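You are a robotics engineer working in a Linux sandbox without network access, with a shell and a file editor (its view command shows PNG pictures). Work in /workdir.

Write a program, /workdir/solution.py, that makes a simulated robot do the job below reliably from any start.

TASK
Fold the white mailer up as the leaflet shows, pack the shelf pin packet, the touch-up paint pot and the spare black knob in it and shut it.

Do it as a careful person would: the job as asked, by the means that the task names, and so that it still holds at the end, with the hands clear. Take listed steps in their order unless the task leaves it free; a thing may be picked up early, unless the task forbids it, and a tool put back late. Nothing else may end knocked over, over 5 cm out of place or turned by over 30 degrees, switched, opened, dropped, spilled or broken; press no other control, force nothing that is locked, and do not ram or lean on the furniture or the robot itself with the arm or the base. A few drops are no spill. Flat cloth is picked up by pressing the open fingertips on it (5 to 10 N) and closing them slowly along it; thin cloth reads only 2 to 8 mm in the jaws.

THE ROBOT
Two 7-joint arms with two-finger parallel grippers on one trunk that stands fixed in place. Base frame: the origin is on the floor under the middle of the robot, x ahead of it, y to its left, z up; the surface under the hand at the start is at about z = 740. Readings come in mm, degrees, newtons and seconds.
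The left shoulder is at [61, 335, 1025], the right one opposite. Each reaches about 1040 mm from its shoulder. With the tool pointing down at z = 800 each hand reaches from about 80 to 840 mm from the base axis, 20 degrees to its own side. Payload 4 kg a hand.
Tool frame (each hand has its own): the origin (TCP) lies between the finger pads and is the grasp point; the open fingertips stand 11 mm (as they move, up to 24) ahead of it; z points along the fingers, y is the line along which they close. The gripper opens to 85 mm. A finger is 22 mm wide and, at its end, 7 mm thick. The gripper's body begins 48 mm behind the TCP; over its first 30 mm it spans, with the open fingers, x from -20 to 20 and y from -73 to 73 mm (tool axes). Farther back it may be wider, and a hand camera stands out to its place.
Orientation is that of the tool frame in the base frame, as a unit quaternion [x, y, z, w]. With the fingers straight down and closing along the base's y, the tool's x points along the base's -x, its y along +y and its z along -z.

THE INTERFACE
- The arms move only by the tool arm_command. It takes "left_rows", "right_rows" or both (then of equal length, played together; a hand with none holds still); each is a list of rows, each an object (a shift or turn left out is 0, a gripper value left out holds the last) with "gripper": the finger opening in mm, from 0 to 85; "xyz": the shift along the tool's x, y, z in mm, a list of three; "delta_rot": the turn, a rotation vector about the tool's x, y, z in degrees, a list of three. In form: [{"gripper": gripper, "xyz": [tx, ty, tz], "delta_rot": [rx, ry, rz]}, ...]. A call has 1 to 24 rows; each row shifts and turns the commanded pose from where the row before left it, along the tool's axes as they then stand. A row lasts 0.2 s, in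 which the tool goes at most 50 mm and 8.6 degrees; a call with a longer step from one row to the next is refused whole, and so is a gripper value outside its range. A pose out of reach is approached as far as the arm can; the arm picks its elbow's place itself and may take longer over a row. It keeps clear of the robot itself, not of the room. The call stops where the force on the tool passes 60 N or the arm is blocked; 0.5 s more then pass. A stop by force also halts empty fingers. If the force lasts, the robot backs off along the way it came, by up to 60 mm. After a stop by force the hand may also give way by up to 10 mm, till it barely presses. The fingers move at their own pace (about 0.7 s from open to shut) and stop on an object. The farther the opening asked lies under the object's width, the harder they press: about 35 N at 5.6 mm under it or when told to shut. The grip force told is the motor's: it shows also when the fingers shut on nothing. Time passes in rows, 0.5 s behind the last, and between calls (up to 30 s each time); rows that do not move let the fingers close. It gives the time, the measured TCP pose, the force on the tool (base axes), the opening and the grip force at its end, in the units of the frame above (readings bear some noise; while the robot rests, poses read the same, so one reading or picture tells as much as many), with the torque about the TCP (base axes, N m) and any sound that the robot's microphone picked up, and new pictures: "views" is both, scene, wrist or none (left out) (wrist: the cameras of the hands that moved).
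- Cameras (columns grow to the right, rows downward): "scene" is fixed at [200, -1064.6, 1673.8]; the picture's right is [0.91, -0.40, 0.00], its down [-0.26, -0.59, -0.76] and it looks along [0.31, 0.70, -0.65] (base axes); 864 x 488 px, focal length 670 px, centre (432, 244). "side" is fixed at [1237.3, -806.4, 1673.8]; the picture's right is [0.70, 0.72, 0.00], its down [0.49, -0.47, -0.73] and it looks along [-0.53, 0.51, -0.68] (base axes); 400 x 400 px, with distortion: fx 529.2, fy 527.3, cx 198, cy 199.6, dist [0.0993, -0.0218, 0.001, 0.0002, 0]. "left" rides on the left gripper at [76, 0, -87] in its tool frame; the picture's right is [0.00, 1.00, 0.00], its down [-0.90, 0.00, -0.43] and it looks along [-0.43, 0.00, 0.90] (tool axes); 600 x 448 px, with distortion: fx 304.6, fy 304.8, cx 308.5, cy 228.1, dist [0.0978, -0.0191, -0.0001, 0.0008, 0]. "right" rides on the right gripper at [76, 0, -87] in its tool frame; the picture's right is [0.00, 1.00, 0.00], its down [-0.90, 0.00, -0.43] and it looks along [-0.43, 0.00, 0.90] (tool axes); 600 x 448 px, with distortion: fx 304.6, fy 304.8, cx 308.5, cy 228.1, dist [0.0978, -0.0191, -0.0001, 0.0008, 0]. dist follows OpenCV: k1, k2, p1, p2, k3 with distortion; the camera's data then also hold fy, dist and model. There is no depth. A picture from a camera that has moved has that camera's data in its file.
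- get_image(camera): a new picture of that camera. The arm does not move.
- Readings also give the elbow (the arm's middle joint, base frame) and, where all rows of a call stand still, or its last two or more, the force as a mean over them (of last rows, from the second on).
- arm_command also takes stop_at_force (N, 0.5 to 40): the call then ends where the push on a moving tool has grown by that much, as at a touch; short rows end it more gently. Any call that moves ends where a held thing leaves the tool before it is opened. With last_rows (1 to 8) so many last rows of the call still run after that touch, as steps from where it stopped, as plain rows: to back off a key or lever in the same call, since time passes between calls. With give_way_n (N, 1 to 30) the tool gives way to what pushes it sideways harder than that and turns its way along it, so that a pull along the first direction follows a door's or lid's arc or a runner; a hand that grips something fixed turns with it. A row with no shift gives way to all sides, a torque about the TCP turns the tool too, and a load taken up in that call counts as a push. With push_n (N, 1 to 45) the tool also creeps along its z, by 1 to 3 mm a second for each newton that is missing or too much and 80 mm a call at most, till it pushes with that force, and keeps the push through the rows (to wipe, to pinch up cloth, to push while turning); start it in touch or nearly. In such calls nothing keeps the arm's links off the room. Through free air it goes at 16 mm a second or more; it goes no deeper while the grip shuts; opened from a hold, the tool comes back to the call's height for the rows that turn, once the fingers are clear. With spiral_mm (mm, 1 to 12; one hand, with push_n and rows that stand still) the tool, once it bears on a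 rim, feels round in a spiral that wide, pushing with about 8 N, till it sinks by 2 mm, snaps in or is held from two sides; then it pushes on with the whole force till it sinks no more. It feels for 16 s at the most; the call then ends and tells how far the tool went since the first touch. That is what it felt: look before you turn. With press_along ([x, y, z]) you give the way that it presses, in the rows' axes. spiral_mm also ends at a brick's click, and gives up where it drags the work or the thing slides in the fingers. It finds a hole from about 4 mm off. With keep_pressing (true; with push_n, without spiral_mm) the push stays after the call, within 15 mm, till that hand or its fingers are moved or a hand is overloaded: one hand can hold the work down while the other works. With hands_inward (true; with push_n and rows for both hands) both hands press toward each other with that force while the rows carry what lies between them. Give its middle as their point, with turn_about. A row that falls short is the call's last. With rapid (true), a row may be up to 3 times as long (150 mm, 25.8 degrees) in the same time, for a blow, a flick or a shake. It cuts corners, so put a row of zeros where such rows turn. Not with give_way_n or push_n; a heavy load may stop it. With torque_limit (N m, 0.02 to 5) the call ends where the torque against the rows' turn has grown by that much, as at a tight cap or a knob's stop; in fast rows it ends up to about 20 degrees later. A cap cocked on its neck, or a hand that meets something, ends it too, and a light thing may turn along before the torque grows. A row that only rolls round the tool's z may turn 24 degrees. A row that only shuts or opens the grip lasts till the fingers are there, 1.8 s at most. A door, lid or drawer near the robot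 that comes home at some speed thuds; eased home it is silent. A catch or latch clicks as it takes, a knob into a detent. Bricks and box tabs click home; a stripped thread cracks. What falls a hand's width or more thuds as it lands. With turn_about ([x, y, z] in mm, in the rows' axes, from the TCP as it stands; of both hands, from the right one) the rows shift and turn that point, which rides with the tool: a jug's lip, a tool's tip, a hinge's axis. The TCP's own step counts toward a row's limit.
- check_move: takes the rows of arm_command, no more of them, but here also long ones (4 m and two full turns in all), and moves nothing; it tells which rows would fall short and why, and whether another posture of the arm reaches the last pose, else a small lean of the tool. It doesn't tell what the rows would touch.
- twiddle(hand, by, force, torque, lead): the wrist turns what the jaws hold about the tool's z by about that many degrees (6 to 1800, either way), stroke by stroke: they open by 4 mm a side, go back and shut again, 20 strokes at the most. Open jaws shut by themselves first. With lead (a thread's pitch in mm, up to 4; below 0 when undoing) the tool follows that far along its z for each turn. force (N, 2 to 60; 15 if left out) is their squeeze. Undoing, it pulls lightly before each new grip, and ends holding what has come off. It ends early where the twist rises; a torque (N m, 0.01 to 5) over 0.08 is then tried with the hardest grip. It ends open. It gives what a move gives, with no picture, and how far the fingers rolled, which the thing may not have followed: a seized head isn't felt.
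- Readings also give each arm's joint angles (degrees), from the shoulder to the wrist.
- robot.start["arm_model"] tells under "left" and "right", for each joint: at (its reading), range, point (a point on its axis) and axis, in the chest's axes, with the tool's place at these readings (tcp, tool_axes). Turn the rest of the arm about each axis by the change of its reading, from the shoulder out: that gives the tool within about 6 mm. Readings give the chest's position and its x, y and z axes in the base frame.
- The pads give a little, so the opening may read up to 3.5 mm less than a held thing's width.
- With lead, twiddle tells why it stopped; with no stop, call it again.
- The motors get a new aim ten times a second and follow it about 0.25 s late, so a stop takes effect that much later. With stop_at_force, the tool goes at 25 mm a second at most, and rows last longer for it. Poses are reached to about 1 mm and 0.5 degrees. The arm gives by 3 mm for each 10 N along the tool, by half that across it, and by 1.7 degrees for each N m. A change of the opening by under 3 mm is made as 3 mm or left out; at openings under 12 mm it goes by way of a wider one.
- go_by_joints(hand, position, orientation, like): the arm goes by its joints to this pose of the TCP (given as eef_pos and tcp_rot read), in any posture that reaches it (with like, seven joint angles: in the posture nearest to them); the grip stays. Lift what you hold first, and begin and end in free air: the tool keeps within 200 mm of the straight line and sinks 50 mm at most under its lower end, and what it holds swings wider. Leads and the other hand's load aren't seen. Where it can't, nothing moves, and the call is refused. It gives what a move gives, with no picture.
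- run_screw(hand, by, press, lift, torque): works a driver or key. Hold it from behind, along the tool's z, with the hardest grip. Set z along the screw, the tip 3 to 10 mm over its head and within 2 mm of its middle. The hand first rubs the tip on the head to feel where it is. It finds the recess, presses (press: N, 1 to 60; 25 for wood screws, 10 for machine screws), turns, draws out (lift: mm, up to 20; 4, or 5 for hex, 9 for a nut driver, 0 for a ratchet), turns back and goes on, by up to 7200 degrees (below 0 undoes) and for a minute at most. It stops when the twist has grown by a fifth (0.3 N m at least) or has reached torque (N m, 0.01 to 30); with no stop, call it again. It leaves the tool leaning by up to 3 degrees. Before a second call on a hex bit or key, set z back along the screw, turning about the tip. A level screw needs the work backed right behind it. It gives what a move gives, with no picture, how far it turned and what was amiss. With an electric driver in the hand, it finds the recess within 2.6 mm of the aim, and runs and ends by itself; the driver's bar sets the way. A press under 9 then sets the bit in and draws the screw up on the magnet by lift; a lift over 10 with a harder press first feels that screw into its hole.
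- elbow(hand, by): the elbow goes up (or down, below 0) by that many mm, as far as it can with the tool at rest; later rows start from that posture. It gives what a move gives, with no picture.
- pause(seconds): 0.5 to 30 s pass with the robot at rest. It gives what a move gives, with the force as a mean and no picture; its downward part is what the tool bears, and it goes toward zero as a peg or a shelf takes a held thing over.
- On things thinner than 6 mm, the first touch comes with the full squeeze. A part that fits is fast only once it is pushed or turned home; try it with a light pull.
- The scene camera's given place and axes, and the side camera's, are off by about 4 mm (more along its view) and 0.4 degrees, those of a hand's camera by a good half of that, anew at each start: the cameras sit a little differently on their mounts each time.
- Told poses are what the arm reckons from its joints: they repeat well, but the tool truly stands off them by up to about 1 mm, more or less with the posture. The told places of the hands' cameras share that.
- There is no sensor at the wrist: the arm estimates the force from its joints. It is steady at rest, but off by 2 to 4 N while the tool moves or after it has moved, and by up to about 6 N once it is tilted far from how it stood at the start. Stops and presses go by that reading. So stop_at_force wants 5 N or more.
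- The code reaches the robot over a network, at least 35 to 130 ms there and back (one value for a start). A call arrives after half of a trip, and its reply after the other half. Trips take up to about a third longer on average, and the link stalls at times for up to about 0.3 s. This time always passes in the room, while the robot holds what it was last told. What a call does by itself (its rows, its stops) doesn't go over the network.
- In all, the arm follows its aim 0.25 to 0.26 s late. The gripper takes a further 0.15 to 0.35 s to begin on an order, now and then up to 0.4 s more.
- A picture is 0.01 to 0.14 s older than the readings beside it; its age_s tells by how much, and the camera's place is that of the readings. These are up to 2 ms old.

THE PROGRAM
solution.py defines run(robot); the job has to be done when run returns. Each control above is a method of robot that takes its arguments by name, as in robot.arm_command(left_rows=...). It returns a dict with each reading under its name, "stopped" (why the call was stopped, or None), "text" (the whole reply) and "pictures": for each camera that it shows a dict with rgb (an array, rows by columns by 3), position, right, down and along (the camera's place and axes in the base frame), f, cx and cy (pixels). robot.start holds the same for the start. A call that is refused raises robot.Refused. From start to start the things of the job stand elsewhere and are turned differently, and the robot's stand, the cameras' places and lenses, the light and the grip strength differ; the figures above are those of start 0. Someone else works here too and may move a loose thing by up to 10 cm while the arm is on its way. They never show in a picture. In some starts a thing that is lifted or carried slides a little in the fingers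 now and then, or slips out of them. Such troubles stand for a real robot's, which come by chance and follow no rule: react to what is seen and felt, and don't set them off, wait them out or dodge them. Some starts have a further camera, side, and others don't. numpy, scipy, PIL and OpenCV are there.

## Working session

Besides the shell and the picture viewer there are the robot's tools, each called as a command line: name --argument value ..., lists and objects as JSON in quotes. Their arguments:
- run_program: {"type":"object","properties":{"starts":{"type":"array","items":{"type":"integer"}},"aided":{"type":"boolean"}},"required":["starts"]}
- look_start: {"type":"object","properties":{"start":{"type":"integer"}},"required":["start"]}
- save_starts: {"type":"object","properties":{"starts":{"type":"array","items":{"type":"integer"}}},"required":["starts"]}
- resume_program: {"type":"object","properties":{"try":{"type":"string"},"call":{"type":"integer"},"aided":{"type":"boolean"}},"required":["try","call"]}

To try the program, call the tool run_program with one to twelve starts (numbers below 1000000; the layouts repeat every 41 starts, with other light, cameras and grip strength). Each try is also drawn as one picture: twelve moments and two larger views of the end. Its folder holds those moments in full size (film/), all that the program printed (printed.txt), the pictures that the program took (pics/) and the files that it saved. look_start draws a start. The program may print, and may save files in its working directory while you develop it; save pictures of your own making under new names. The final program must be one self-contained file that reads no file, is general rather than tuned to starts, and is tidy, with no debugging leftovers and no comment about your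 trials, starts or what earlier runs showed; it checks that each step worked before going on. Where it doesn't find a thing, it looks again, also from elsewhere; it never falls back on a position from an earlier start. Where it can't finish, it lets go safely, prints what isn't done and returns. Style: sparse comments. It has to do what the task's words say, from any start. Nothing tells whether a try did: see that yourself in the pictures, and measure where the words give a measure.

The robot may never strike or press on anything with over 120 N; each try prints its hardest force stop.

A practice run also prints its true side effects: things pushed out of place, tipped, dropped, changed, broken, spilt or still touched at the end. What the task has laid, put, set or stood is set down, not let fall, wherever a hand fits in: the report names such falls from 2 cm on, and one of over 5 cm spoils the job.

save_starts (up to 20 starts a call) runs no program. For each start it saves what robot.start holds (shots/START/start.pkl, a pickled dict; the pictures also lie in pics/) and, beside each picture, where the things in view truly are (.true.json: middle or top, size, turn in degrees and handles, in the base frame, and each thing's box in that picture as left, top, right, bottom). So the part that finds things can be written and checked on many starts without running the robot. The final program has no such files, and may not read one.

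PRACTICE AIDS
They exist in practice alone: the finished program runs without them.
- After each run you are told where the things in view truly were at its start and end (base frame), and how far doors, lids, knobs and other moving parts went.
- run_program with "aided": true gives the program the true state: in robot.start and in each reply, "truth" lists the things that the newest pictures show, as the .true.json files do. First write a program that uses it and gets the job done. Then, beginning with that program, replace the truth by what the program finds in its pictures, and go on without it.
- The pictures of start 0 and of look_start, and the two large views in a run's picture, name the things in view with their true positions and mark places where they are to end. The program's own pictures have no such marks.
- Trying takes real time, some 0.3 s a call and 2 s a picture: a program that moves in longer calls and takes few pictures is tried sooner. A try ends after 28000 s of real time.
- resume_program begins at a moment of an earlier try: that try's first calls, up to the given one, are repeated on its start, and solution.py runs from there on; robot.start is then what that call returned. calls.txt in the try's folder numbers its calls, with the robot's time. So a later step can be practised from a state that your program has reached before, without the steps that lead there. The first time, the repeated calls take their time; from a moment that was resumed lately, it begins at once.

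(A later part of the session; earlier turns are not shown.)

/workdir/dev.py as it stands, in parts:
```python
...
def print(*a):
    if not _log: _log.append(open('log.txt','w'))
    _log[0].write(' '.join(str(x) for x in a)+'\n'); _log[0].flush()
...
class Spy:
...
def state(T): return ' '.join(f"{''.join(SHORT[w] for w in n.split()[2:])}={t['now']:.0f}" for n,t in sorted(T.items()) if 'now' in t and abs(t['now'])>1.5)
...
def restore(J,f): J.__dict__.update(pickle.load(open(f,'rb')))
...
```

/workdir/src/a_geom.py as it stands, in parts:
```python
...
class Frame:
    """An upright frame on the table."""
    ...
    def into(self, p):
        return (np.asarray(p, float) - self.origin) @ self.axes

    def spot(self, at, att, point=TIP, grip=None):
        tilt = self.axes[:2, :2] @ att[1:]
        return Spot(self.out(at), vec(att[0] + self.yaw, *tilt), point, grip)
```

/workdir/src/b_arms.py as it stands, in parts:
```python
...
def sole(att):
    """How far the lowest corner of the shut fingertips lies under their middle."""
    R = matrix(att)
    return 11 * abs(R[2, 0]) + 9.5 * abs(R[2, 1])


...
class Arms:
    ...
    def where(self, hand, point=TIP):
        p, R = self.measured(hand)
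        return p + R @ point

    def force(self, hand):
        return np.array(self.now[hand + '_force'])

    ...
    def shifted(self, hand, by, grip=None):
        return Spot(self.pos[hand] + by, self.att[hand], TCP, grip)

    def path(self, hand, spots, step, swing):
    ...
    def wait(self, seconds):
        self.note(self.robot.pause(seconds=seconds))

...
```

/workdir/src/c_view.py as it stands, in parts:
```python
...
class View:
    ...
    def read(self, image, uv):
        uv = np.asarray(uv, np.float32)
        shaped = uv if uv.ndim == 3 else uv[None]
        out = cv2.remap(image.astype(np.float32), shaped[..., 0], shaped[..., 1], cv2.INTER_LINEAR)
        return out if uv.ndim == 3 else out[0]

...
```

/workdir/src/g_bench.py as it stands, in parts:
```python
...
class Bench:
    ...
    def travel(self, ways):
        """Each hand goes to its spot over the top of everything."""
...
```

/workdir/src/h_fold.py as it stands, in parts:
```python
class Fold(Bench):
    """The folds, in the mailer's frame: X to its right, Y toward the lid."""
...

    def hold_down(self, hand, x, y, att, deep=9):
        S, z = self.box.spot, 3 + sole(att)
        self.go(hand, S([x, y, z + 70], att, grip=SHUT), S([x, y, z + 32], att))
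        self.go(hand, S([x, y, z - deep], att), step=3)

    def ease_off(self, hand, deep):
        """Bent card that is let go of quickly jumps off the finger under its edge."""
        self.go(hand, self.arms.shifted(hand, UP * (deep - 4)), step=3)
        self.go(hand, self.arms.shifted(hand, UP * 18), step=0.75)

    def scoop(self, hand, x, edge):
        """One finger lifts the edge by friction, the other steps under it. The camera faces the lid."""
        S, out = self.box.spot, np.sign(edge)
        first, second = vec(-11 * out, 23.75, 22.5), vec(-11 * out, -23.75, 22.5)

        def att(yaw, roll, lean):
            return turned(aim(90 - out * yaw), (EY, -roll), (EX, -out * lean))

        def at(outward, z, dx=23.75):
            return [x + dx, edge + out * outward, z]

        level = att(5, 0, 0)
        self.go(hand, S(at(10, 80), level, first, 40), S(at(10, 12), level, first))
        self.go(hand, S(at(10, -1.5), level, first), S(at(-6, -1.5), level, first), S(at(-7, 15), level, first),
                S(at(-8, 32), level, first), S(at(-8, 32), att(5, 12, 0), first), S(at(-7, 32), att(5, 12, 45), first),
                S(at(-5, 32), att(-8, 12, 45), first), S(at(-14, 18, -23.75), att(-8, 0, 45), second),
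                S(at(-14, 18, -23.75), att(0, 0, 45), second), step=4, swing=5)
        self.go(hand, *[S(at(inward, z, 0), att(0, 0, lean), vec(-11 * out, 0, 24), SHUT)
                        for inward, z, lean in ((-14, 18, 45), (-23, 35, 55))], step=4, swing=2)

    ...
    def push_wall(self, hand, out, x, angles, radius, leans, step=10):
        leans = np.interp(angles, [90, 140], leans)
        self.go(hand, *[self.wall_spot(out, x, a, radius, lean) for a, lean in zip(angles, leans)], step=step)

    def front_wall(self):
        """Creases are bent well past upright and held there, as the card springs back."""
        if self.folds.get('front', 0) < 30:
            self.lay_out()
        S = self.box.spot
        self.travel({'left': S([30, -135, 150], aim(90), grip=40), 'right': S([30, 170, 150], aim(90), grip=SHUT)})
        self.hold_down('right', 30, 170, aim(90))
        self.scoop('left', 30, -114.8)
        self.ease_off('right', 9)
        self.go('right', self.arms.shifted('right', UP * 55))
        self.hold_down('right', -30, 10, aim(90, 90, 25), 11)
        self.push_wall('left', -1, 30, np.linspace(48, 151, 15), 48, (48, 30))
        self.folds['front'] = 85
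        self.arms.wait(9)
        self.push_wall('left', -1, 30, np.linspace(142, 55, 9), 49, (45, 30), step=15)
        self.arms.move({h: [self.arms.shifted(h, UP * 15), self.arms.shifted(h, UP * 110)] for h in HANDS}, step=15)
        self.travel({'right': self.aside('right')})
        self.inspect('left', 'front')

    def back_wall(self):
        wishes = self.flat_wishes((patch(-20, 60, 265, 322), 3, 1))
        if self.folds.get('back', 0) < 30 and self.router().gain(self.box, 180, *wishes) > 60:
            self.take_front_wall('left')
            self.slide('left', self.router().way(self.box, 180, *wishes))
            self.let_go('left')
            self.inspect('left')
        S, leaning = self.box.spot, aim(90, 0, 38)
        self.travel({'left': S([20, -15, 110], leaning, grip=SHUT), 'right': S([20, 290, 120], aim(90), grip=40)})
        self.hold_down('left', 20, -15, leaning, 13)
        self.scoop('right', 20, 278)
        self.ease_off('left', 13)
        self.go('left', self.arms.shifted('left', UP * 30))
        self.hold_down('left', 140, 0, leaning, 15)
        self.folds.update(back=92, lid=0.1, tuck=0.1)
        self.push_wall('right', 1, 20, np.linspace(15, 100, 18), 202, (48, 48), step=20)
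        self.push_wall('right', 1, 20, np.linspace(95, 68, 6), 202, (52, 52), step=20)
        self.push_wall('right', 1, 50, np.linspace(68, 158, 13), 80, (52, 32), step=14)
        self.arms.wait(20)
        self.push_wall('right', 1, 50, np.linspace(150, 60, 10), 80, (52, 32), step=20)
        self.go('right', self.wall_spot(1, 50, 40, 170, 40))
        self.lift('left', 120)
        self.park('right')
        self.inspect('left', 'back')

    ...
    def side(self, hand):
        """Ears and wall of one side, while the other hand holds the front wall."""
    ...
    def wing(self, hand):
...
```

resume_program --try "047_start0" --call 33 --aided true

```text
start 0: the program ran to its end; ended at 161 s after 27 calls; force stops 0; side effects: none; picture: runs/050_start0/film.png
truly, at the start (base frame, mm): white mailer middle [521.0, -255.0, 741.0], turned -112.0 degrees; shelf pin packet middle [543.0, 25.0, 750.0], turned 117.0 degrees; white mailer inside top [525.0, -257.0, 743.0], turned -112.0 degrees; touch-up paint pot middle [624.0, 34.0, 755.0], turned -65.0 degrees; spare black knob middle [468.0, -2.0, 752.0], turned -15.0 degrees; white mailer right front ear middle [401.0, -325.0, 741.0], turned to -0.0 degrees (shut 90.0, open 0.0); white mailer right outer wall middle [476.0, -364.0, 741.0], turned to -0.0 degrees (shut 90.0, open 0.0); white mailer right wall top middle [464.0, -395.0, 741.0], turned to 0.0 degrees (shut 90.0, open 0.0); white mailer right inner wall middle [451.0, -425.0, 741.0], turned to 0.0 degrees (shut 90.0, open 0.0); white mailer front wall middle [442.0, -223.0, 741.0], turned to 0.0 degrees (shut 90.0, open 0.0); white mailer right back ear middle [557.0, -389.0, 741.0], turned to 0.0 degrees (shut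 90.0, open 0.0); white mailer left front ear middle [484.0, -121.0, 741.0], turned to -0.0 degrees (shut 90.0, open 0.0); white mailer back wall middle [601.0, -288.0, 741.0], turned to -0.0 degrees (shut 90.0, open 0.0); white mailer left inner wall middle [590.0, -86.0, 741.0], turned to 0.0 degrees (shut 90.0, open 0.0); white mailer left wall top middle [578.0, -116.0, 741.0], turned to 0.0 degrees (shut 90.0, open 0.0); white mailer right lid wing middle [642.0, -412.0, 741.0], turned to 0.0 degrees (shut 90.0, open 0.0)
truly, at the end (base frame, mm): white mailer middle [557.0, -205.0, 742.0], turned 180.0 degrees; shelf pin packet middle [543.0, 25.0, 750.0], turned 117.0 degrees; white mailer inside top [557.0, -209.0, 743.0], turned 180.0 degrees; touch-up paint pot middle [624.0, 34.0, 755.0], turned -65.0 degrees; spare black knob middle [468.0, -2.0, 752.0], turned -15.0 degrees; white mailer right front ear middle [448.0, -120.0, 742.0], turned to 0.2 degrees (shut 90.0, open 0.0); white mailer front wall middle [557.0, -120.0, 742.0], turned to 0.6 degrees (shut 90.0, open 0.0); white mailer right outer wall middle [439.0, -205.0, 742.0], turned to 0.0 degrees (shut 90.0, open 0.0); white mailer right wall top middle [406.0, -204.0, 742.0], turned to -0.0 degrees (shut 90.0, open 0.0); white mailer right inner wall middle [374.0, -204.0, 741.0], turned to -0.0 degrees (shut 90.0, open 0.0); white mailer right back ear middle [447.0, -289.0, 742.0], turned to 0.4 degrees (shut 90.0, open 0.0); white mailer back wall middle [556.0, -291.0, 741.0], turned to 0.0 degrees (shut 90.0, open 0.0); white mailer left front ear middle [667.0, -121.0, 742.0], turned to 0.2 degrees (shut 90.0, open 0.0); white mailer left outer wall middle [675.0, -206.0, 742.0],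 turned to 0.2 degrees (shut 90.0, open 0.0); white mailer left wall top middle [708.0, -206.0, 742.0], turned to 0.7 degrees (shut 90.0, open 0.0); white mailer left back ear middle [666.0, -291.0, 742.0], turned to 1.0 degrees (shut 90.0, open 0.0)
truly, parts that move: white mailer right front ear turns from 90 (shut) to 0 (open) degrees: -0 at the start, -0 to 0.2 on the way, 0.2 at the end; white mailer right outer wall turns from 90 (shut) to 0 (open) degrees: -0 at the start, -0.2 to 0.1 on the way, 0 at the end; white mailer right wall top turns from 90 (shut) to 0 (open) degrees: 0 at the start, 0 to 0 on the way, -0 at the end; white mailer right inner wall turns from 90 (shut) to 0 (open) degrees: 0 at the start, 0 to 0 on the way, -0 at the end; white mailer front wall turns from 90 (shut) to 0 (open) degrees: 0 at the start, 0 to 2.1 on the way, 0.6 at the end; white mailer right back ear turns from 90 (shut) to 0 (open) degrees: 0 at the start, 0 to 0.4 on the way, 0.4 at the end; white mailer left front ear turns from 90 (shut) to 0 (open) degrees: -0 at the start, -0 to 0.3 on the way, 0.2 at the end; white mailer back wall turns from 90 (shut) to 0 (open) degrees: -0 at the start, -0 to 5.7 on the way, 0 at the end
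```

```bash
cd /workdir && ./L
```

```text
#56 front_wall 558,-204,180 q0.97 front=0 | err [ 0.9  0.7 -0.2] 
Traceback (most recent call last):
  File "solution.py", line 7, in run
    J.front_wall(); J.back_wall(); J.side('right'); J.side('left'); J.wing('right'); J.wing('left')
                    ~~~~~~~~~~~^^
  File "/workdir/src/h_fold.py", line 124, in back_wall
    self.take_front_wall('left')
    ~~~~~~~~~~~~~~~~~~~~^^^^^^^^
  File "/workdir/src/h_fold.py", line 163, in take_front_wall
    self.pinch(hand, self.wall_grip(hand, self.box))
    ~~~~~~~~~~^^^^^^^^^^^^^^^^^^^^^^^^^^^^^^^^^^^^^^
  File "/workdir/src/h_fold.py", line 157, in pinch
    raise Failed('the card is not between the fingers')
dev.Failed: the card is not between the fingers
```

```bash
cd /workdir && cat runs/050_start0/calls.txt | sed -n '33,60p' | cut -c1-120; cat > solution.py <<'EOF'
import sys; sys.path.insert(0,'/workdir')
from dev import *
from dev import print
def run(robot):
    robot=Spy(robot); J=Fold(robot); restore(J,'/workdir/runs/047_start0/state_033.pkl'); A=J.arms
    def s(tag):
        robot.get_image(camera='scene'); T=robot.T; B=J.box
        print(tag,'L',B.into(A.where('left',vec(11,0,24))),'R',B.into(A.where('right')),A.force('right')@B.axes,'wall',B.into(T['white mailer front wall']['centre']),state(T))
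    try:
        S=J.box.spot
        J.travel({'left': S([30, -135, 150], aim(90), grip=40), 'right': S([30, 170, 150], aim(90), grip=SHUT)})
        J.hold_down('right', 30, 170, aim(90))
        J.scoop('left', 30, -114.8); s('scooped')
        J.ease_off('right',9); s('eased')
        J.go('right', A.shifted('right', UP * 55)); s('up')
        att=aim(90,90,25)
        J.go('right',S([-30,10,80],att)); s('over')
        for z in (35,29,23,17,11,5,0,-8):
            J.go('right',S([-30,10,z+sole(att)],att),step=3); s(z)
    except Exception: print(traceback.format_exc()[-900:])
EOF
```

```text
33 90.2 s get_image
34 94.4 s arm_command
35 95.6 s arm_command
36 99.5 s arm_command
37 101.1 s arm_command
38 106.5 s arm_command
39 110.6 s arm_command
40 112.6 s arm_command
41 113.6 s arm_command
42 115.5 s arm_command
43 119.5 s arm_command
44 120.5 s arm_command
45 122.5 s arm_command
46 123.1 s arm_command
47 127.2 s arm_command
48 130.7 s arm_command
49 140.3 s pause
50 142.7 s arm_command
51 143.8 s arm_command
52 145.6 s arm_command
53 149.4 s arm_command
54 152.4 s arm_command
55 153.5 s pause
56 153.6 s get_image
57 156.8 s arm_command
58 158.0 s arm_command
59 159.4 s arm_command
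60 160.8 s arm_command
```

resume_program --try "047_start0" --call 33 --aided true

```text
start 0: the program ran to its end; ended at 137 s after 33 calls; force stops 0; side effects: spares box is still touched; picture: runs/051_start0/film.png
truly, at the start (base frame, mm): white mailer middle [521.0, -255.0, 741.0], turned -112.0 degrees; shelf pin packet middle [543.0, 25.0, 750.0], turned 117.0 degrees; white mailer inside top [525.0, -257.0, 743.0], turned -112.0 degrees; touch-up paint pot middle [624.0, 34.0, 755.0], turned -65.0 degrees; spare black knob middle [468.0, -2.0, 752.0], turned -15.0 degrees; white mailer right front ear middle [401.0, -325.0, 741.0], turned to -0.0 degrees (shut 90.0, open 0.0); white mailer right outer wall middle [476.0, -364.0, 741.0], turned to -0.0 degrees (shut 90.0, open 0.0); white mailer right wall top middle [464.0, -395.0, 741.0], turned to 0.0 degrees (shut 90.0, open 0.0); white mailer right inner wall middle [451.0, -425.0, 741.0], turned to 0.0 degrees (shut 90.0, open 0.0); white mailer front wall middle [442.0, -223.0, 741.0], turned to 0.0 degrees (shut 90.0, open 0.0); white mailer right back ear middle [557.0, -389.0, 741.0], turned to 0.0 degrees (shut 90.0, open 0.0); white mailer left front ear middle [484.0, -121.0, 741.0], turned to -0.0 degrees (shut 90.0, open 0.0); white mailer back wall middle [601.0, -288.0, 741.0], turned to -0.0 degrees (shut 90.0, open 0.0); white mailer left inner wall middle [590.0, -86.0, 741.0], turned to 0.0 degrees (shut 90.0, open 0.0); white mailer left wall top middle [578.0, -116.0, 741.0], turned to 0.0 degrees (shut 90.0, open 0.0); white mailer right lid wing middle [642.0, -412.0, 741.0], turned to 0.0 degrees (shut 90.0, open 0.0)
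truly, at the end (base frame, mm): white mailer middle [560.0, -209.0, 741.0], turned -180.0 degrees; shelf pin packet middle [543.0, 25.0, 750.0], turned 117.0 degrees; white mailer inside top [560.0, -213.0, 743.0], turned -180.0 degrees; touch-up paint pot middle [624.0, 34.0, 755.0], turned -65.0 degrees; spare black knob middle [468.0, -2.0, 752.0], turned -15.0 degrees; white mailer front wall middle [560.0, -123.0, 742.0], turned to 0.2 degrees (shut 90.0, open 0.0); white mailer left outer wall middle [678.0, -209.0, 741.0], turned to 0.0 degrees (shut 90.0, open 0.0); white mailer back wall middle [560.0, -295.0, 741.0], turned to 0.0 degrees (shut 90.0, open 0.0); white mailer right front ear middle [450.0, -124.0, 742.0], turned to 0.2 degrees (shut 90.0, open 0.0); white mailer left front ear middle [670.0, -124.0, 742.0], turned to 0.2 degrees (shut 90.0, open 0.0); white mailer left back ear middle [670.0, -293.0, 742.0], turned to 1.0 degrees (shut 90.0, open 0.0); white mailer left wall top middle [711.0, -209.0, 742.0], turned to 0.7 degrees (shut 90.0, open 0.0); white mailer right outer wall middle [442.0, -209.0, 742.0], turned to 0.0 degrees (shut 90.0, open 0.0); white mailer left inner wall middle [743.0, -209.0, 742.0], turned to 0.0 degrees (shut 90.0, open 0.0); white mailer right back ear middle [450.0, -293.0, 742.0], turned to 0.4 degrees (shut 90.0, open 0.0); white mailer lid middle [560.0, -379.0, 742.0], turned to 0.2 degrees (shut 90.0, open 0.0)
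truly, parts that move: white mailer right front ear turns from 90 (shut) to 0 (open) degrees: -0 at the start, -0 to 0.2 on the way, 0.2 at the end; white mailer right outer wall turns from 90 (shut) to 0 (open) degrees: -0 at the start, -0.1 to 0.1 on the way, 0 at the end; white mailer right wall top turns from 90 (shut) to 0 (open) degrees: 0 at the start, 0 to 0 on the way, -0 at the end; white mailer right inner wall turns from 90 (shut) to 0 (open) degrees: 0 at the start, 0 to 0 on the way, 0 at the end; white mailer front wall turns from 90 (shut) to 0 (open) degrees: 0 at the start, 0 to 2.7 on the way, 0.2 at the end; white mailer right back ear turns from 90 (shut) to 0 (open) degrees: 0 at the start, 0 to 0.4 on the way, 0.4 at the end; white mailer left front ear turns from 90 (shut) to 0 (open) degrees: -0 at the start, -0 to 0.3 on the way, 0.2 at the end; white mailer back wall turns from 90 (shut) to 0 (open) degrees: -0 at the start, -0.1 to 5.6 on the way, 0 at the end
```

```bash
cd /workdir && ./L
```

```text
scooped L [ 29.  -91.1  36.7] R [ 25.9 170.8   2.5] [ 1.2  2.2 15.2] wall [ -0.2 -79.1  42. ] bw=6 fw=2 lid=8
eased L [ 29.5 -91.7  35.3] R [ 30.2 169.8  17.2] [-0.2  0.2  0.7] wall [ -1.3 -69.1  37. ] bw=2 fw=2 lid=2
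up L [ 29.6 -91.7  35.1] R [ 30.1 170.2  73.1] [-0.3  0.4  0.6] wall [ -1.4 -68.1  36. ] bw=2 fw=2 lid=2
over L [ 29.5 -91.8  35.3] R [-30.5  10.3  80.9] [-0.2 -0.   0.4] wall [ -2.4 -65.1  34. ] bw=2 fw=2 lid=2
35 L [ 29.5 -91.7  35.3] R [-30.    9.8  39.9] [0.7 1.1 1.3] wall [ -2.4 -65.1  34. ] bw=2 fw=2 lid=2
29 L [ 29.5 -91.7  35.3] R [-30.   10.2  34.1] [ 0.4 -0.2  1.3] wall [ -2.4 -65.1  34. ] bw=2 fw=2 lid=2
23 L [ 29.7 -91.7  35.1] R [-30.4  10.3  28.3] [0.8 0.6 1.8] wall [ -2.4 -65.1  34. ] bw=2 fw=2 lid=2
17 L [ 29.7 -91.7  34.8] R [-30.3  10.5  22.7] [ 0.9 -0.8  2.6] wall [ -2.4 -64.1  31. ] bw=5 fw=3 lid=3
11 L [ 29.5 -91.9  35. ] R [-30.    9.9  15.8] [1.4 0.7 0.8] wall [ -3.4 -63.1   2. ] 
5 L [ 29.6 -92.   34.6] R [-30.3  10.   10. ] [0.2 0.4 2.3] wall [ -3.4 -63.1   2. ] 
0 L [ 29.6 -92.   34.7] R [-30.8   9.9   7.5] [ 0.  -0.6  4.8] wall [ -3.4 -63.1   2. ] 
-8 L [ 30.2 -92.1  35.1] R [-30.8  10.1   7.1] [ 5.   2.1 20.6] wall [ -3.4 -63.1   2. ] 
```

```bash
cd /workdir && cat > solution.py <<'EOF'
import sys; sys.path.insert(0,'/workdir')
from dev import *
from dev import print
def run(robot):
    robot=Spy(robot); J=Fold(robot); restore(J,'/workdir/runs/047_start0/state_033.pkl'); A=J.arms
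    def s(tag):
        robot.get_image(camera='scene'); T=robot.T; B=J.box
        print(tag,'L',B.into(A.where('left',vec(11,0,24))),'R',B.into(A.where('right')),A.force('right')@B.axes,'wall',B.into(T['white mailer front wall']['centre']),B.into(T['white mailer']['centre']),state(T))
    try:
        S=J.box.spot
        J.travel({'left': S([30, -135, 150], aim(90), grip=40), 'right': S([30, 170, 150], aim(90), grip=SHUT)})
        J.hold_down('right', 30, 170, aim(90))
        J.scoop('left', 30, -114.8); s('scooped')
        def at(x,y,z,lean):
            att=aim(90,90,lean); return S([x,y,z+sole(att)],att)
        J.go('right',at(30,170,2,0),step=3)
        J.go('right',at(28,160,4.5,0),at(15,110,5,25),at(0,50,8,25),at(-10,5,12,25),step=8,swing=4); s('slid')
        J.go('right',at(-10,2,-8,25),step=3); s('pressed')
        J.push_wall('left', -1, 30, np.linspace(48, 151, 15), 48, (48, 30)); s('pushed')
        A.wait(9)
        J.push_wall('left', -1, 30, np.linspace(142, 55, 9), 49, (45, 30), step=15); s('back')
    except Exception: print(traceback.format_exc()[-900:])
EOF
```

```text
(no output)
```

resume_program --try "047_start0" --call 33 --aided true

```text
start 0: the program ran to its end; ended at 144 s after 23 calls; force stops 0; side effects: spares box is still touched; picture: runs/052_start0/film.png
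truly, at the start (base frame, mm): white mailer middle [521.0, -255.0, 741.0], turned -112.0 degrees; shelf pin packet middle [543.0, 25.0, 750.0], turned 117.0 degrees; white mailer inside top [525.0, -257.0, 743.0], turned -112.0 degrees; touch-up paint pot middle [624.0, 34.0, 755.0], turned -65.0 degrees; spare black knob middle [468.0, -2.0, 752.0], turned -15.0 degrees; white mailer right front ear middle [401.0, -325.0, 741.0], turned to -0.0 degrees (shut 90.0, open 0.0); white mailer right outer wall middle [476.0, -364.0, 741.0], turned to -0.0 degrees (shut 90.0, open 0.0); white mailer right wall top middle [464.0, -395.0, 741.0], turned to 0.0 degrees (shut 90.0, open 0.0); white mailer right inner wall middle [451.0, -425.0, 741.0], turned to 0.0 degrees (shut 90.0, open 0.0); white mailer front wall middle [442.0, -223.0, 741.0], turned to 0.0 degrees (shut 90.0, open 0.0); white mailer right back ear middle [557.0, -389.0, 741.0], turned to 0.0 degrees (shut 90.0, open 0.0); white mailer left front ear middle [484.0, -121.0, 741.0], turned to -0.0 degrees (shut 90.0, open 0.0); white mailer back wall middle [601.0, -288.0, 741.0], turned to -0.0 degrees (shut 90.0, open 0.0); white mailer left inner wall middle [590.0, -86.0, 741.0], turned to 0.0 degrees (shut 90.0, open 0.0); white mailer left wall top middle [578.0, -116.0, 741.0], turned to 0.0 degrees (shut 90.0, open 0.0); white mailer right lid wing middle [642.0, -412.0, 741.0], turned to 0.0 degrees (shut 90.0, open 0.0)
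truly, at the end (base frame, mm): white mailer middle [568.0, -171.0, 741.0], turned -177.0 degrees; shelf pin packet middle [543.0, 25.0, 750.0], turned 117.0 degrees; white mailer inside top [569.0, -175.0, 743.0], turned -177.0 degrees; touch-up paint pot middle [624.0, 34.0, 755.0], turned -65.0 degrees; spare black knob middle [468.0, -2.0, 752.0], turned -15.0 degrees; white mailer front wall middle [565.0, -114.0, 771.0], turned to 89.0 degrees (shut 90.0, open 0.0); white mailer back wall middle [573.0, -257.0, 741.0], turned to 0.0 degrees (shut 90.0, open 0.0); white mailer right front ear middle [456.0, -112.0, 770.0], turned to -20.5 degrees (shut 90.0, open 0.0); white mailer right outer wall middle [451.0, -178.0, 742.0], turned to 0.0 degrees (shut 90.0, open 0.0); white mailer right back ear middle [464.0, -262.0, 742.0], turned to 0.4 degrees (shut 90.0, open 0.0); white mailer left outer wall middle [686.0, -164.0, 742.0], turned to 0.1 degrees (shut 90.0, open 0.0); white mailer left back ear middle [683.0, -249.0, 742.0], turned to 1.0 degrees (shut 90.0, open 0.0); white mailer lid middle [578.0, -341.0, 742.0], turned to 0.4 degrees (shut 90.0, open 0.0); white mailer left front ear middle [673.0, -99.0, 770.0], turned to -20.5 degrees (shut 90.0, open 0.0); white mailer right wall top middle [418.0, -180.0, 742.0], turned to -0.0 degrees (shut 90.0, open 0.0); white mailer left wall top middle [719.0, -162.0, 742.0], turned to 0.7 degrees (shut 90.0, open 0.0)
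truly, parts that move: white mailer right front ear turns from 90 (shut) to 0 (open) degrees: -0 at the start, -40.8 to 0.2 on the way, -20.5 at the end; white mailer right outer wall turns from 90 (shut) to 0 (open) degrees: -0 at the start, -0.4 to 1.8 on the way, 0 at the end; white mailer right wall top turns from 90 (shut) to 0 (open) degrees: 0 at the start, 0 to 0 on the way, -0 at the end; white mailer right inner wall turns from 90 (shut) to 0 (open) degrees: 0 at the start, 0 to 0 on the way, -0 at the end; white mailer front wall turns from 90 (shut) to 0 (open) degrees: 0 at the start, 0 to 149.9 on the way, 89 at the end; white mailer right back ear turns from 90 (shut) to 0 (open) degrees: 0 at the start, 0 to 0.4 on the way, 0.4 at the end; white mailer left front ear turns from 90 (shut) to 0 (open) degrees: -0 at the start, -40.8 to 0.3 on the way, -20.5 at the end; white mailer back wall turns from 90 (shut) to 0 (open) degrees: -0 at the start, -0 to 12.2 on the way, 0 at the end
```

```bash
cd /workdir && ./L
```

```text
scooped L [ 28.9 -90.7  36.7] R [ 26.  171.8   2.7] [ 1.1  2.3 15.6] wall [ -0.2 -79.1  43. ] [-0.3  3.9 22. ] bw=5 fw=2 lid=8
slid L [ 29.5 -92.1  34.4] R [-10.2   5.1  17.7] [0.1 1.  4.6] wall [ -7.  -95.2  45. ] [-12.1 -13.2  20. ] bw=12 fw=7 lid=3
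   lag #16  right [ 0.7 -1.5 14.1] 32 [-21  55 -36  93   8  37 -98]
pressed L [ 30.  -91.6  33.3] R [-10.8   3.5  10.8] [ 7.   5.4 31.1] wall [ -7.  -95.2  36. ] [-12.1 -15.2  11. ] bw=9 fw=26 Low=2 Row=2
pushed L [ 26.2 -19.1  34.5] R [-10.7   3.4   6.7] [ 3.9  3.8 23.1] wall [-10.6 -48.2  17. ] [-12.1 -16.2   1. ] fw=148 Lfe=-30 Rfe=-30
back L [ 29.7 -86.4  40.4] R [-10.2   2.5   7. ] [ 9.2  2.9 24.7] wall [ -8.3 -72.2  31. ] [-12.1 -15.2   1. ] fw=89 Lfe=-20 Rfe=-20
```

```bash
cd /workdir && python - <<'EOF'
s=open('solution.py').read()
i=s.index("        J.go('right',at(28,160"); j=s.index("    except")
s=s[:i]+"""        for w in ((165,5,0),(140,6,15),(115,7,25),(90,8,35),(65,10,35),(40,13,35),(5,17,35)):
            J.go('right',at(30,*w),step=8,swing=4); s(w)
        J.go('right',at(30,5,-8,35),step=3); s('pressed')
        J.push_wall('left', -1, 30, np.linspace(48, 151, 15), 46, (48, 30)); s('pushed')
        A.wait(9)
        J.push_wall('left', -1, 30, np.linspace(142, 55, 9), 49, (45, 30), step=15); s('back')
"""+s[j:]
s=s.replace("'L',B.into(A.where('left',vec(11,0,24))),","")
open('solution.py','w').write(s)
EOF
```

```text
(no output)
```

resume_program --try "047_start0" --call 33 --aided true

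```text
start 0: the program ran to its end; ended at 150 s after 34 calls; force stops 0; side effects: spares box is still touched; picture: runs/053_start0/film.png
truly, at the start (base frame, mm): white mailer middle [521.0, -255.0, 741.0], turned -112.0 degrees; shelf pin packet middle [543.0, 25.0, 750.0], turned 117.0 degrees; white mailer inside top [525.0, -257.0, 743.0], turned -112.0 degrees; touch-up paint pot middle [624.0, 34.0, 755.0], turned -65.0 degrees; spare black knob middle [468.0, -2.0, 752.0], turned -15.0 degrees; white mailer right front ear middle [401.0, -325.0, 741.0], turned to -0.0 degrees (shut 90.0, open 0.0); white mailer right outer wall middle [476.0, -364.0, 741.0], turned to -0.0 degrees (shut 90.0, open 0.0); white mailer right wall top middle [464.0, -395.0, 741.0], turned to 0.0 degrees (shut 90.0, open 0.0); white mailer right inner wall middle [451.0, -425.0, 741.0], turned to 0.0 degrees (shut 90.0, open 0.0); white mailer front wall middle [442.0, -223.0, 741.0], turned to 0.0 degrees (shut 90.0, open 0.0); white mailer right back ear middle [557.0, -389.0, 741.0], turned to 0.0 degrees (shut 90.0, open 0.0); white mailer left front ear middle [484.0, -121.0, 741.0], turned to -0.0 degrees (shut 90.0, open 0.0); white mailer back wall middle [601.0, -288.0, 741.0], turned to -0.0 degrees (shut 90.0, open 0.0); white mailer left inner wall middle [590.0, -86.0, 741.0], turned to 0.0 degrees (shut 90.0, open 0.0); white mailer left wall top middle [578.0, -116.0, 741.0], turned to 0.0 degrees (shut 90.0, open 0.0); white mailer right lid wing middle [642.0, -412.0, 741.0], turned to 0.0 degrees (shut 90.0, open 0.0)
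truly, at the end (base frame, mm): white mailer middle [562.0, -202.0, 741.0], turned 179.0 degrees; shelf pin packet middle [543.0, 25.0, 750.0], turned 117.0 degrees; white mailer inside top [562.0, -206.0, 743.0], turned 179.0 degrees; touch-up paint pot middle [624.0, 34.0, 755.0], turned -65.0 degrees; spare black knob middle [468.0, -2.0, 752.0], turned -15.0 degrees; white mailer front wall middle [563.0, -116.0, 746.0], turned to 8.8 degrees (shut 90.0, open 0.0); white mailer right outer wall middle [444.0, -199.0, 742.0], turned to 0.6 degrees (shut 90.0, open 0.0); white mailer back wall middle [560.0, -288.0, 741.0], turned to 0.0 degrees (shut 90.0, open 0.0); white mailer right front ear middle [454.0, -115.0, 746.0], turned to 0.2 degrees (shut 90.0, open 0.0); white mailer right back ear middle [450.0, -284.0, 742.0], turned to 0.4 degrees (shut 90.0, open 0.0); white mailer right wall top middle [411.0, -199.0, 742.0], turned to -0.0 degrees (shut 90.0, open 0.0); white mailer right inner wall middle [379.0, -198.0, 742.0], turned to -0.0 degrees (shut 90.0, open 0.0); white mailer left outer wall middle [680.0, -204.0, 742.0], turned to 0.1 degrees (shut 90.0, open 0.0); white mailer left front ear middle [673.0, -120.0, 746.0], turned to 0.2 degrees (shut 90.0, open 0.0); white mailer left back ear middle [670.0, -289.0, 742.0], turned to 1.0 degrees (shut 90.0, open 0.0); white mailer lid middle [558.0, -372.0, 742.0], turned to 0.4 degrees (shut 90.0, open 0.0)
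truly, parts that move: white mailer right front ear turns from 90 (shut) to 0 (open) degrees: -0 at the start, -0 to 0.2 on the way, 0.2 at the end; white mailer right outer wall turns from 90 (shut) to 0 (open) degrees: -0 at the start, -0.3 to 0.6 on the way, 0.6 at the end; white mailer right wall top turns from 90 (shut) to 0 (open) degrees: 0 at the start, 0 to 0 on the way, -0 at the end; white mailer right inner wall turns from 90 (shut) to 0 (open) degrees: 0 at the start, 0 to 0 on the way, -0 at the end; white mailer front wall turns from 90 (shut) to 0 (open) degrees: 0 at the start, 0 to 8.8 on the way, 8.8 at the end; white mailer right back ear turns from 90 (shut) to 0 (open) degrees: 0 at the start, 0 to 0.4 on the way, 0.4 at the end; white mailer left front ear turns from 90 (shut) to 0 (open) degrees: -0 at the start, -0 to 0.3 on the way, 0.2 at the end; white mailer back wall turns from 90 (shut) to 0 (open) degrees: -0 at the start, -0 to 6 on the way, 0 at the end
```

```bash
cd /workdir && ./L
```

```text
scooped R [ 26.8 171.5   2.6] [ 2.9  2.7 15.2] wall [ -0.2 -79.1  42. ] [-0.3  3.9 22. ] bw=6 fw=2 lid=7
(165, 5, 0) R [ 29.8 165.1   5.5] [0.3 0.6 1.2] wall [ -0.3 -75.1  39. ] [-1.4  8.9 22. ] bw=4 fw=2 lid=5 tuck=2
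(140, 6, 15) R [ 29.7 140.3   9.1] [0.3 0.8 1.8] wall [ -2.3 -73.1  37. ] [-2.4 11.9 22. ] bw=4 fw=2 lid=4 tuck=2
(115, 7, 25) R [ 30.3 115.6  11.6] [-0.5  1.3  2.3] wall [ -5.4 -67.1  34. ] [-4.5 17.9 20. ] bw=3 fw=2 lid=4
(90, 8, 35) R [29.8 89.9 14.4] [-0.   0.2  2.4] wall [ -5.4 -66.1  33. ] [-4.5 17.9 18. ] bw=4 fw=2 lid=4
(65, 10, 35) R [29.7 65.1 16.7] [-0.   1.  -0.1] wall [ -5.4 -66.1  33. ] [-5.5 18.9 19. ] bw=4 fw=2 lid=4
(40, 13, 35) R [30.2 39.8 19.5] [-0.3  0.2  2. ] wall [ -5.4 -67.1  34. ] [-5.5 16.9 18. ] bw=6 fw=2 lid=4
(5, 17, 35) R [30.4  5.1 23.5] [0.5 0.2 1.2] wall [ -5.4 -68.1  33. ] [-5.5 15.9 16. ] bw=6 fw=4 lid=4
pressed R [29.6  4.7  8.6] [ 3.3  1.7 24.1] wall [ -6.3 -69.2   6. ] [-5.5 15.9  1. ] fw=9
pushed R [29.6  4.6  8.6] [ 4.4  3.1 25.1] wall [ -6.3 -69.2   6. ] [-5.5 15.9  1. ] fw=9
back R [29.2  4.5  8.6] [ 3.7  1.9 24.9] wall [ -6.3 -70.2   6. ] [-6.5 15.9  1. ] fw=9
```

```bash
cd /workdir && python - <<'EOF'
s=open('solution.py').read()
s=s.replace("((165,5,0),(140,6,15),(115,7,25),(90,8,35),(65,10,35),(40,13,35),(5,17,35))","((160,2,5),(140,2,15),(115,2,25),(90,2,35),(65,3,35),(40,5,35),(15,8,35),(-5,10,35))").replace("at(30,5,-8,35)","at(30,-5,-8,35)").replace("at(30,170,2,0)","at(30,170,1,0)")
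s=s.replace("        J.push_wall('left', -1, 30, np.linspace(48","        J.box=Frame(*J.box.out([0,-15,0]),J.box.yaw)\n        J.push_wall('left', -1, 30, np.linspace(65")
open('solution.py','w').write(s)
EOF
```

```text
(no output)
```

resume_program --try "047_start0" --call 33 --aided true

```text
start 0: the program ran to its end; ended at 159 s after 37 calls; force stops 0; side effects: spares box is still touched; picture: runs/054_start0/film.png
truly, at the start (base frame, mm): white mailer middle [521.0, -255.0, 741.0], turned -112.0 degrees; shelf pin packet middle [543.0, 25.0, 750.0], turned 117.0 degrees; white mailer inside top [525.0, -257.0, 743.0], turned -112.0 degrees; touch-up paint pot middle [624.0, 34.0, 755.0], turned -65.0 degrees; spare black knob middle [468.0, -2.0, 752.0], turned -15.0 degrees; white mailer right front ear middle [401.0, -325.0, 741.0], turned to -0.0 degrees (shut 90.0, open 0.0); white mailer right outer wall middle [476.0, -364.0, 741.0], turned to -0.0 degrees (shut 90.0, open 0.0); white mailer right wall top middle [464.0, -395.0, 741.0], turned to 0.0 degrees (shut 90.0, open 0.0); white mailer right inner wall middle [451.0, -425.0, 741.0], turned to 0.0 degrees (shut 90.0, open 0.0); white mailer front wall middle [442.0, -223.0, 741.0], turned to 0.0 degrees (shut 90.0, open 0.0); white mailer right back ear middle [557.0, -389.0, 741.0], turned to 0.0 degrees (shut 90.0, open 0.0); white mailer left front ear middle [484.0, -121.0, 741.0], turned to -0.0 degrees (shut 90.0, open 0.0); white mailer back wall middle [601.0, -288.0, 741.0], turned to -0.0 degrees (shut 90.0, open 0.0); white mailer left inner wall middle [590.0, -86.0, 741.0], turned to 0.0 degrees (shut 90.0, open 0.0); white mailer left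 wall top middle [578.0, -116.0, 741.0], turned to 0.0 degrees (shut 90.0, open 0.0); white mailer right lid wing middle [642.0, -412.0, 741.0], turned to 0.0 degrees (shut 90.0, open 0.0)
truly, at the end (base frame, mm): white mailer middle [559.0, -167.0, 741.0], turned 179.0 degrees; shelf pin packet middle [543.0, 25.0, 750.0], turned 117.0 degrees; white mailer inside top [559.0, -171.0, 743.0], turned 179.0 degrees; touch-up paint pot middle [624.0, 34.0, 755.0], turned -65.0 degrees; spare black knob middle [468.0, -2.0, 752.0], turned -15.0 degrees; white mailer front wall middle [560.0, -109.0, 771.0], turned to 86.5 degrees (shut 90.0, open 0.0); white mailer back wall middle [558.0, -253.0, 742.0], turned to 1.1 degrees (shut 90.0, open 0.0); white mailer right front ear middle [451.0, -102.0, 769.0], turned to -12.4 degrees (shut 90.0, open 0.0); white mailer right outer wall middle [441.0, -166.0, 742.0], turned to 0.1 degrees (shut 90.0, open 0.0); white mailer right back ear middle [448.0, -250.0, 742.0], turned to 0.4 degrees (shut 90.0, open 0.0); white mailer right wall top middle [408.0, -165.0, 742.0], turned to -0.0 degrees (shut 90.0, open 0.0); white mailer lid middle [557.0, -337.0, 744.0], turned to 0.3 degrees (shut 90.0, open 0.0); white mailer left front ear middle [669.0, -105.0, 769.0], turned to -12.4 degrees (shut 90.0, open 0.0); white mailer left back ear middle [668.0, -253.0, 742.0], turned to 1.0 degrees (shut 90.0, open 0.0); white mailer left outer wall middle [677.0, -168.0, 742.0], turned to 0.1 degrees (shut 90.0, open 0.0); white mailer right inner wall middle [376.0, -165.0, 742.0], turned to -0.0 degrees (shut 90.0, open 0.0)
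truly, parts that move: white mailer right front ear turns from 90 (shut) to 0 (open) degrees: -0 at the start, -27.1 to 0.2 on the way, -12.4 at the end; white mailer right outer wall turns from 90 (shut) to 0 (open) degrees: -0 at the start, -0.6 to 1.8 on the way, 0.1 at the end; white mailer right wall top turns from 90 (shut) to 0 (open) degrees: 0 at the start, 0 to 0 on the way, -0 at the end; white mailer right inner wall turns from 90 (shut) to 0 (open) degrees: 0 at the start, 0 to 0 on the way, -0 at the end; white mailer front wall turns from 90 (shut) to 0 (open) degrees: 0 at the start, 0 to 146.1 on the way, 86.5 at the end; white mailer right back ear turns from 90 (shut) to 0 (open) degrees: 0 at the start, 0 to 0.4 on the way, 0.4 at the end; white mailer left front ear turns from 90 (shut) to 0 (open) degrees: -0 at the start, -27.1 to 0.3 on the way, -12.4 at the end; white mailer back wall turns from 90 (shut) to 0 (open) degrees: -0 at the start, -0.1 to 15 on the way, 1.1 at the end
```

```bash
cd /workdir && ./L
```

```text
scooped R [ 26.7 170.7   2.5] [ 2.8  2.3 17.6] wall [ -1.2 -79.1  43. ] [-1.3  3.9 22. ] bw=6 fw=2 lid=8
(160, 2, 5) R [ 29.6 159.7   3.8] [1.2 0.4 2.8] wall [ -0.2 -78.1  40. ] [-0.4  5.9 21. ] bw=5 fw=2 lid=7
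(140, 2, 15) R [ 30.5 139.9   5.4] [ 0.5 -0.5  4. ] wall [ -1.2 -78.1  39. ] [-1.4  5.9 20. ] bw=5 fw=2 lid=7
(115, 2, 25) R [ 29.9 114.9   7.4] [-0.6  0.6  3.7] wall [ -1.2 -78.1  40. ] [-1.3  4.9 21. ] bw=5 fw=2 lid=7
(90, 2, 35) R [30.1 89.8  9.4] [1.1 0.7 3.4] wall [ -1.  -93.1  49. ] [ -0.1 -11.1  25. ] bw=7 fw=2 lid=8
(65, 3, 35) R [28.3 67.5 11.5] [0.  3.8 5.2] wall [ -1.  -96.1  49. ] [ -2.1 -14.1  24. ] bw=9 fw=3 lid=6
(40, 5, 35) R [30.  40.7 12.3] [0.6 1.2 5. ] wall [ -1.  -96.1  48. ] [ -1.1 -14.1  21. ] bw=13 fw=5 lid=4
(15, 8, 35) R [30.1 16.3 14.9] [-0.9  3.1  5.8] wall [ -1.  -97.1  46. ] [ -2.1 -16.1  19. ] bw=14 fw=7 lid=2
(-5, 10, 35) R [29.5 -2.8 17.8] [0.  4.4 6.1] wall [ -1.  -98.1  45. ] [ -2.  -17.1  17. ] bw=15 fw=11
   lag #30  right [ 0.8 -1.1 15.4] 38 [-33  60 -46 102   6  31 -90]
pressed R [29.2 -3.9 13.7] [ 6.4  6.8 36.9] wall [ -2.  -98.1  38. ] [ -2.  -19.1  11. ] bw=10 fw=26 Low=2 Row=2
pushed R [28.7 10.8  8.8] [ 2.8  4.4 24.7] wall [ -2.6 -37.1  19. ] [-3.  -4.1  1. ] fw=144 Lfe=-18 Rfe=-18
back R [29.1 10.8  8.8] [ 5.7  4.9 25.5] wall [ -3.2 -62.1  31. ] [-3.  -4.1  1. ] fw=86 Lfe=-12 Rfe=-12
```

```bash
cd /workdir && python - <<'EOF'
s=open('src/h_fold.py').read()
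s=s.replace('''    def hold_down(self, hand, x, y, att, deep=9):
        S, z = self.box.spot, 3 + sole(att)
        self.go(hand, S([x, y, z + 70], att, grip=SHUT), S([x, y, z + 32], att))
        self.go(hand, S([x, y, z - deep], att), step=3)
''','''    def touch(self, x, y, z, att):
        """The lowest corner of the shut fingertips at this height."""
        return self.box.spot([x, y, z + sole(att)], att, grip=SHUT)

    def hold_down(self, hand, x, y, att, deep=9):
        self.go(hand, self.touch(x, y, 70, att), self.touch(x, y, 25, att))
        self.go(hand, self.touch(x, y, 3 - deep, att), step=5)
''')
s=s.replace("((-14, 18, 45), (-23, 35, 55))","((-14, 18, 45), (-29, 31, 55))")
s=s.replace('''        self.ease_off('right', 9)
        self.go('right', self.arms.shifted('right', UP * 55))
        self.hold_down('right', -30, 10, aim(90, 90, 25), 11)
        self.push_wall('left', -1, 30, np.linspace(48, 151, 15), 48, (48, 30))
''','''        # The card would slip off the finger if let go, so the holder slides to the base in touch with it.
        self.go('right', self.touch(30, 170, 1, aim(90)), step=3)
        self.go('right', *[self.touch(30, y, z, aim(90, 90, lean)) for y, z, lean in ((100, 1.5, 35), (55, 3, 35), (3, 7, 35))], step=8)
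        self.go('right', self.touch(30, 3, -8, aim(90, 90, 35)), step=3)
        self.box = Frame(*self.box.out([0, -4, 0]), self.box.yaw)
        self.push_wall('left', -1, 30, np.linspace(45, 151, 15), 47, (50, 30))
''')
s=s.replace("np.linspace(142, 55, 9), 49, (45, 30)","np.linspace(142, 55, 9), 47, (45, 30)")
s=s.replace('''        self.ease_off('left', 13)
''','''        self.go('left', self.touch(20, -15, -1, leaning), step=3)
        self.go('left', self.touch(20, -15, 14, leaning), step=0.75)
''')
i=s.index("    def ease_off"); j=s.index("    def scoop")
s=s[:i]+s[j:]
open('src/h_fold.py','w').write(s)
EOF
cat > solution.py <<'EOF'
import sys; sys.path.insert(0,'/workdir')
from dev import *
from dev import print
def run(robot):
    robot=Spy(robot); J=Fold(robot); restore(J,'/workdir/runs/047_start0/state_033.pkl'); robot.n=33
    try:
        J.front_wall(); J.back_wall(); J.side('right'); J.side('left'); J.wing('right'); J.wing('left')
    except Exception: print(traceback.format_exc()[-900:])
EOF
```

```text
(no output)
```

resume_program --try "047_start0" --call 33 --aided true

```text
start 0: the program ran to its end; ended at 272 s after 65 calls; force stops 0; side effects: spares box front is still touched; picture: runs/055_start0/film.png
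truly, at the start (base frame, mm): white mailer middle [521.0, -255.0, 741.0], turned -112.0 degrees; shelf pin packet middle [543.0, 25.0, 750.0], turned 117.0 degrees; white mailer inside top [525.0, -257.0, 743.0], turned -112.0 degrees; touch-up paint pot middle [624.0, 34.0, 755.0], turned -65.0 degrees; spare black knob middle [468.0, -2.0, 752.0], turned -15.0 degrees; white mailer right front ear middle [401.0, -325.0, 741.0], turned to -0.0 degrees (shut 90.0, open 0.0); white mailer right outer wall middle [476.0, -364.0, 741.0], turned to -0.0 degrees (shut 90.0, open 0.0); white mailer right wall top middle [464.0, -395.0, 741.0], turned to 0.0 degrees (shut 90.0, open 0.0); white mailer right inner wall middle [451.0, -425.0, 741.0], turned to 0.0 degrees (shut 90.0, open 0.0); white mailer front wall middle [442.0, -223.0, 741.0], turned to 0.0 degrees (shut 90.0, open 0.0); white mailer right back ear middle [557.0, -389.0, 741.0], turned to 0.0 degrees (shut 90.0, open 0.0); white mailer left front ear middle [484.0, -121.0, 741.0], turned to -0.0 degrees (shut 90.0, open 0.0); white mailer back wall middle [601.0, -288.0, 741.0], turned to -0.0 degrees (shut 90.0, open 0.0); white mailer left inner wall middle [590.0, -86.0, 741.0], turned to 0.0 degrees (shut 90.0, open 0.0); white mailer left wall top middle [578.0, -116.0, 741.0], turned to 0.0 degrees (shut 90.0, open 0.0); white mailer right lid wing middle [642.0, -412.0, 741.0], turned to 0.0 degrees (shut 90.0, open 0.0)
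truly, at the end (base frame, mm): white mailer middle [516.0, -243.0, 742.0], turned 90.0 degrees; shelf pin packet middle [543.0, 25.0, 750.0], turned 117.0 degrees; white mailer inside top [512.0, -243.0, 743.0], turned 90.0 degrees; touch-up paint pot middle [624.0, 34.0, 755.0], turned -65.0 degrees; spare black knob middle [468.0, -2.0, 752.0], turned -15.0 degrees; white mailer front wall middle [573.0, -243.0, 771.0], turned to 89.9 degrees (shut 90.0, open 0.0); white mailer right front ear middle [581.0, -134.0, 770.0], turned to -18.7 degrees (shut 90.0, open 0.0); white mailer right outer wall middle [516.0, -125.0, 742.0], turned to 0.2 degrees (shut 90.0, open 0.0); white mailer right wall top middle [516.0, -92.0, 742.0], turned to -0.0 degrees (shut 90.0, open 0.0); white mailer back wall middle [455.0, -243.0, 771.0], turned to 81.3 degrees (shut 90.0, open 0.0); white mailer right back ear middle [450.0, -134.0, 768.0], turned to -13.0 degrees (shut 90.0, open 0.0); white mailer right inner wall middle [516.0, -60.0, 742.0], turned to 0.2 degrees (shut 90.0, open 0.0); white mailer right lid wing middle [443.0, -144.0, 855.0], turned to 0.4 degrees (shut 90.0, open 0.0); white mailer tuck flap middle [433.0, -243.0, 934.0], turned to 1.1 degrees (shut 90.0, open 0.0); white mailer lid middle [443.0, -243.0, 854.0], turned to 0.9 degrees (shut 90.0, open 0.0); white mailer left front ear middle [581.0, -351.0, 770.0], turned to -18.7 degrees (shut 90.0, open 0.0)
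truly, parts that move: white mailer right front ear turns from 90 (shut) to 0 (open) degrees: -0 at the start, -38.2 to 0.2 on the way, -18.7 at the end; white mailer right outer wall turns from 90 (shut) to 0 (open) degrees: -0 at the start, -0.4 to 1.6 on the way, 0.2 at the end; white mailer right wall top turns from 90 (shut) to 0 (open) degrees: 0 at the start, -0.2 to 0.6 on the way, -0 at the end; white mailer right inner wall turns from 90 (shut) to 0 (open) degrees: 0 at the start, 0 to 0.4 on the way, 0.2 at the end; white mailer front wall turns from 90 (shut) to 0 (open) degrees: 0 at the start, 0 to 149.3 on the way, 89.9 at the end; white mailer right back ear turns from 90 (shut) to 0 (open) degrees: 0 at the start, -27.8 to 0.5 on the way, -13 at the end; white mailer left front ear turns from 90 (shut) to 0 (open) degrees: -0 at the start, -38.2 to 0.3 on the way, -18.7 at the end; white mailer back wall turns from 90 (shut) to 0 (open) degrees: -0 at the start, -0.1 to 148.1 on the way, 81.3 at the end
```

```bash
cd /workdir && ./L
```

```text
   lag #47 front_wall right [ 1.4 -3.1 14.2] 37 [-34  60 -45 101   5  32 -89]
#55 front_wall 556,-171,180 q0.96 front=101 | err [ 1.4  0.9 -0.3] fw=88 Lfe=-19 Rfe=-19
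#82 back_wall 560,-143,-179 q0.65 back=93 | err [ 0.7  4.6 -1.7] bw=88 fw=88 Lfe=-19 Rbe=-13 Rfe=-19
#92 side NOT FOUND 516,-244,90 q0.33 | err [ 0. -1.  0.] bw=82 fw=90 Lfe=-19 Rbe=-13 Rfe=-19
#95 side NOT FOUND 516,-244,90 q0.25 | err [ 0. -1.  0.] bw=82 fw=90 Lfe=-19 Rbe=-13 Rfe=-19
#98 side NOT FOUND 516,-244,90 q0.37 | err [ 0. -1.  0.] bw=81 fw=90 Lfe=-19 Rbe=-13 Rfe=-19
Traceback (most recent call last):
  File "solution.py", line 7, in run
    J.front_wall(); J.back_wall(); J.side('right'); J.side('left'); J.wing('right'); J.wing('left')
                                   ~~~~~~^^^^^^^^^
  File "/workdir/src/h_fold.py", line 250, in side
    self.inspect(hand, *[ear for ear in ears if ear in self.folds], at=(side * 110, 0), height=360)
    ~~~~~~~~~~~~^^^^^^^^^^^^^^^^^^^^^^^^^^^^^^^^^^^^^^^^^^^^^^^^^^^^^^^^^^^^^^^^^^^^^^^^^^^^^^^^^^^
  File "/workdir/src/g_bench.py", line 113, in inspect
    raise Failed('the mailer was not found again')
dev.Failed: the mailer was not found again
```

```bash
cd /workdir && df -h . | tail -1; du -sh runs; ./M -c 2 -s 0.8 'runs/055_start0/pics/*left.png' 'runs/055_start0/pics/*right.png'; ls runs/055_start0/pics | tr '\n' ' '
```

```text
/dev/vda        252G  2.3G   79G   3% /
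759M	runs
6 (960, 1074)
048_right.json 048_right.png 077_left.json 077_left.png 111_left.json 111_left.png 123_right.json 123_right.png 126_right.json 126_right.png 129_right.json 129_right.png 
```

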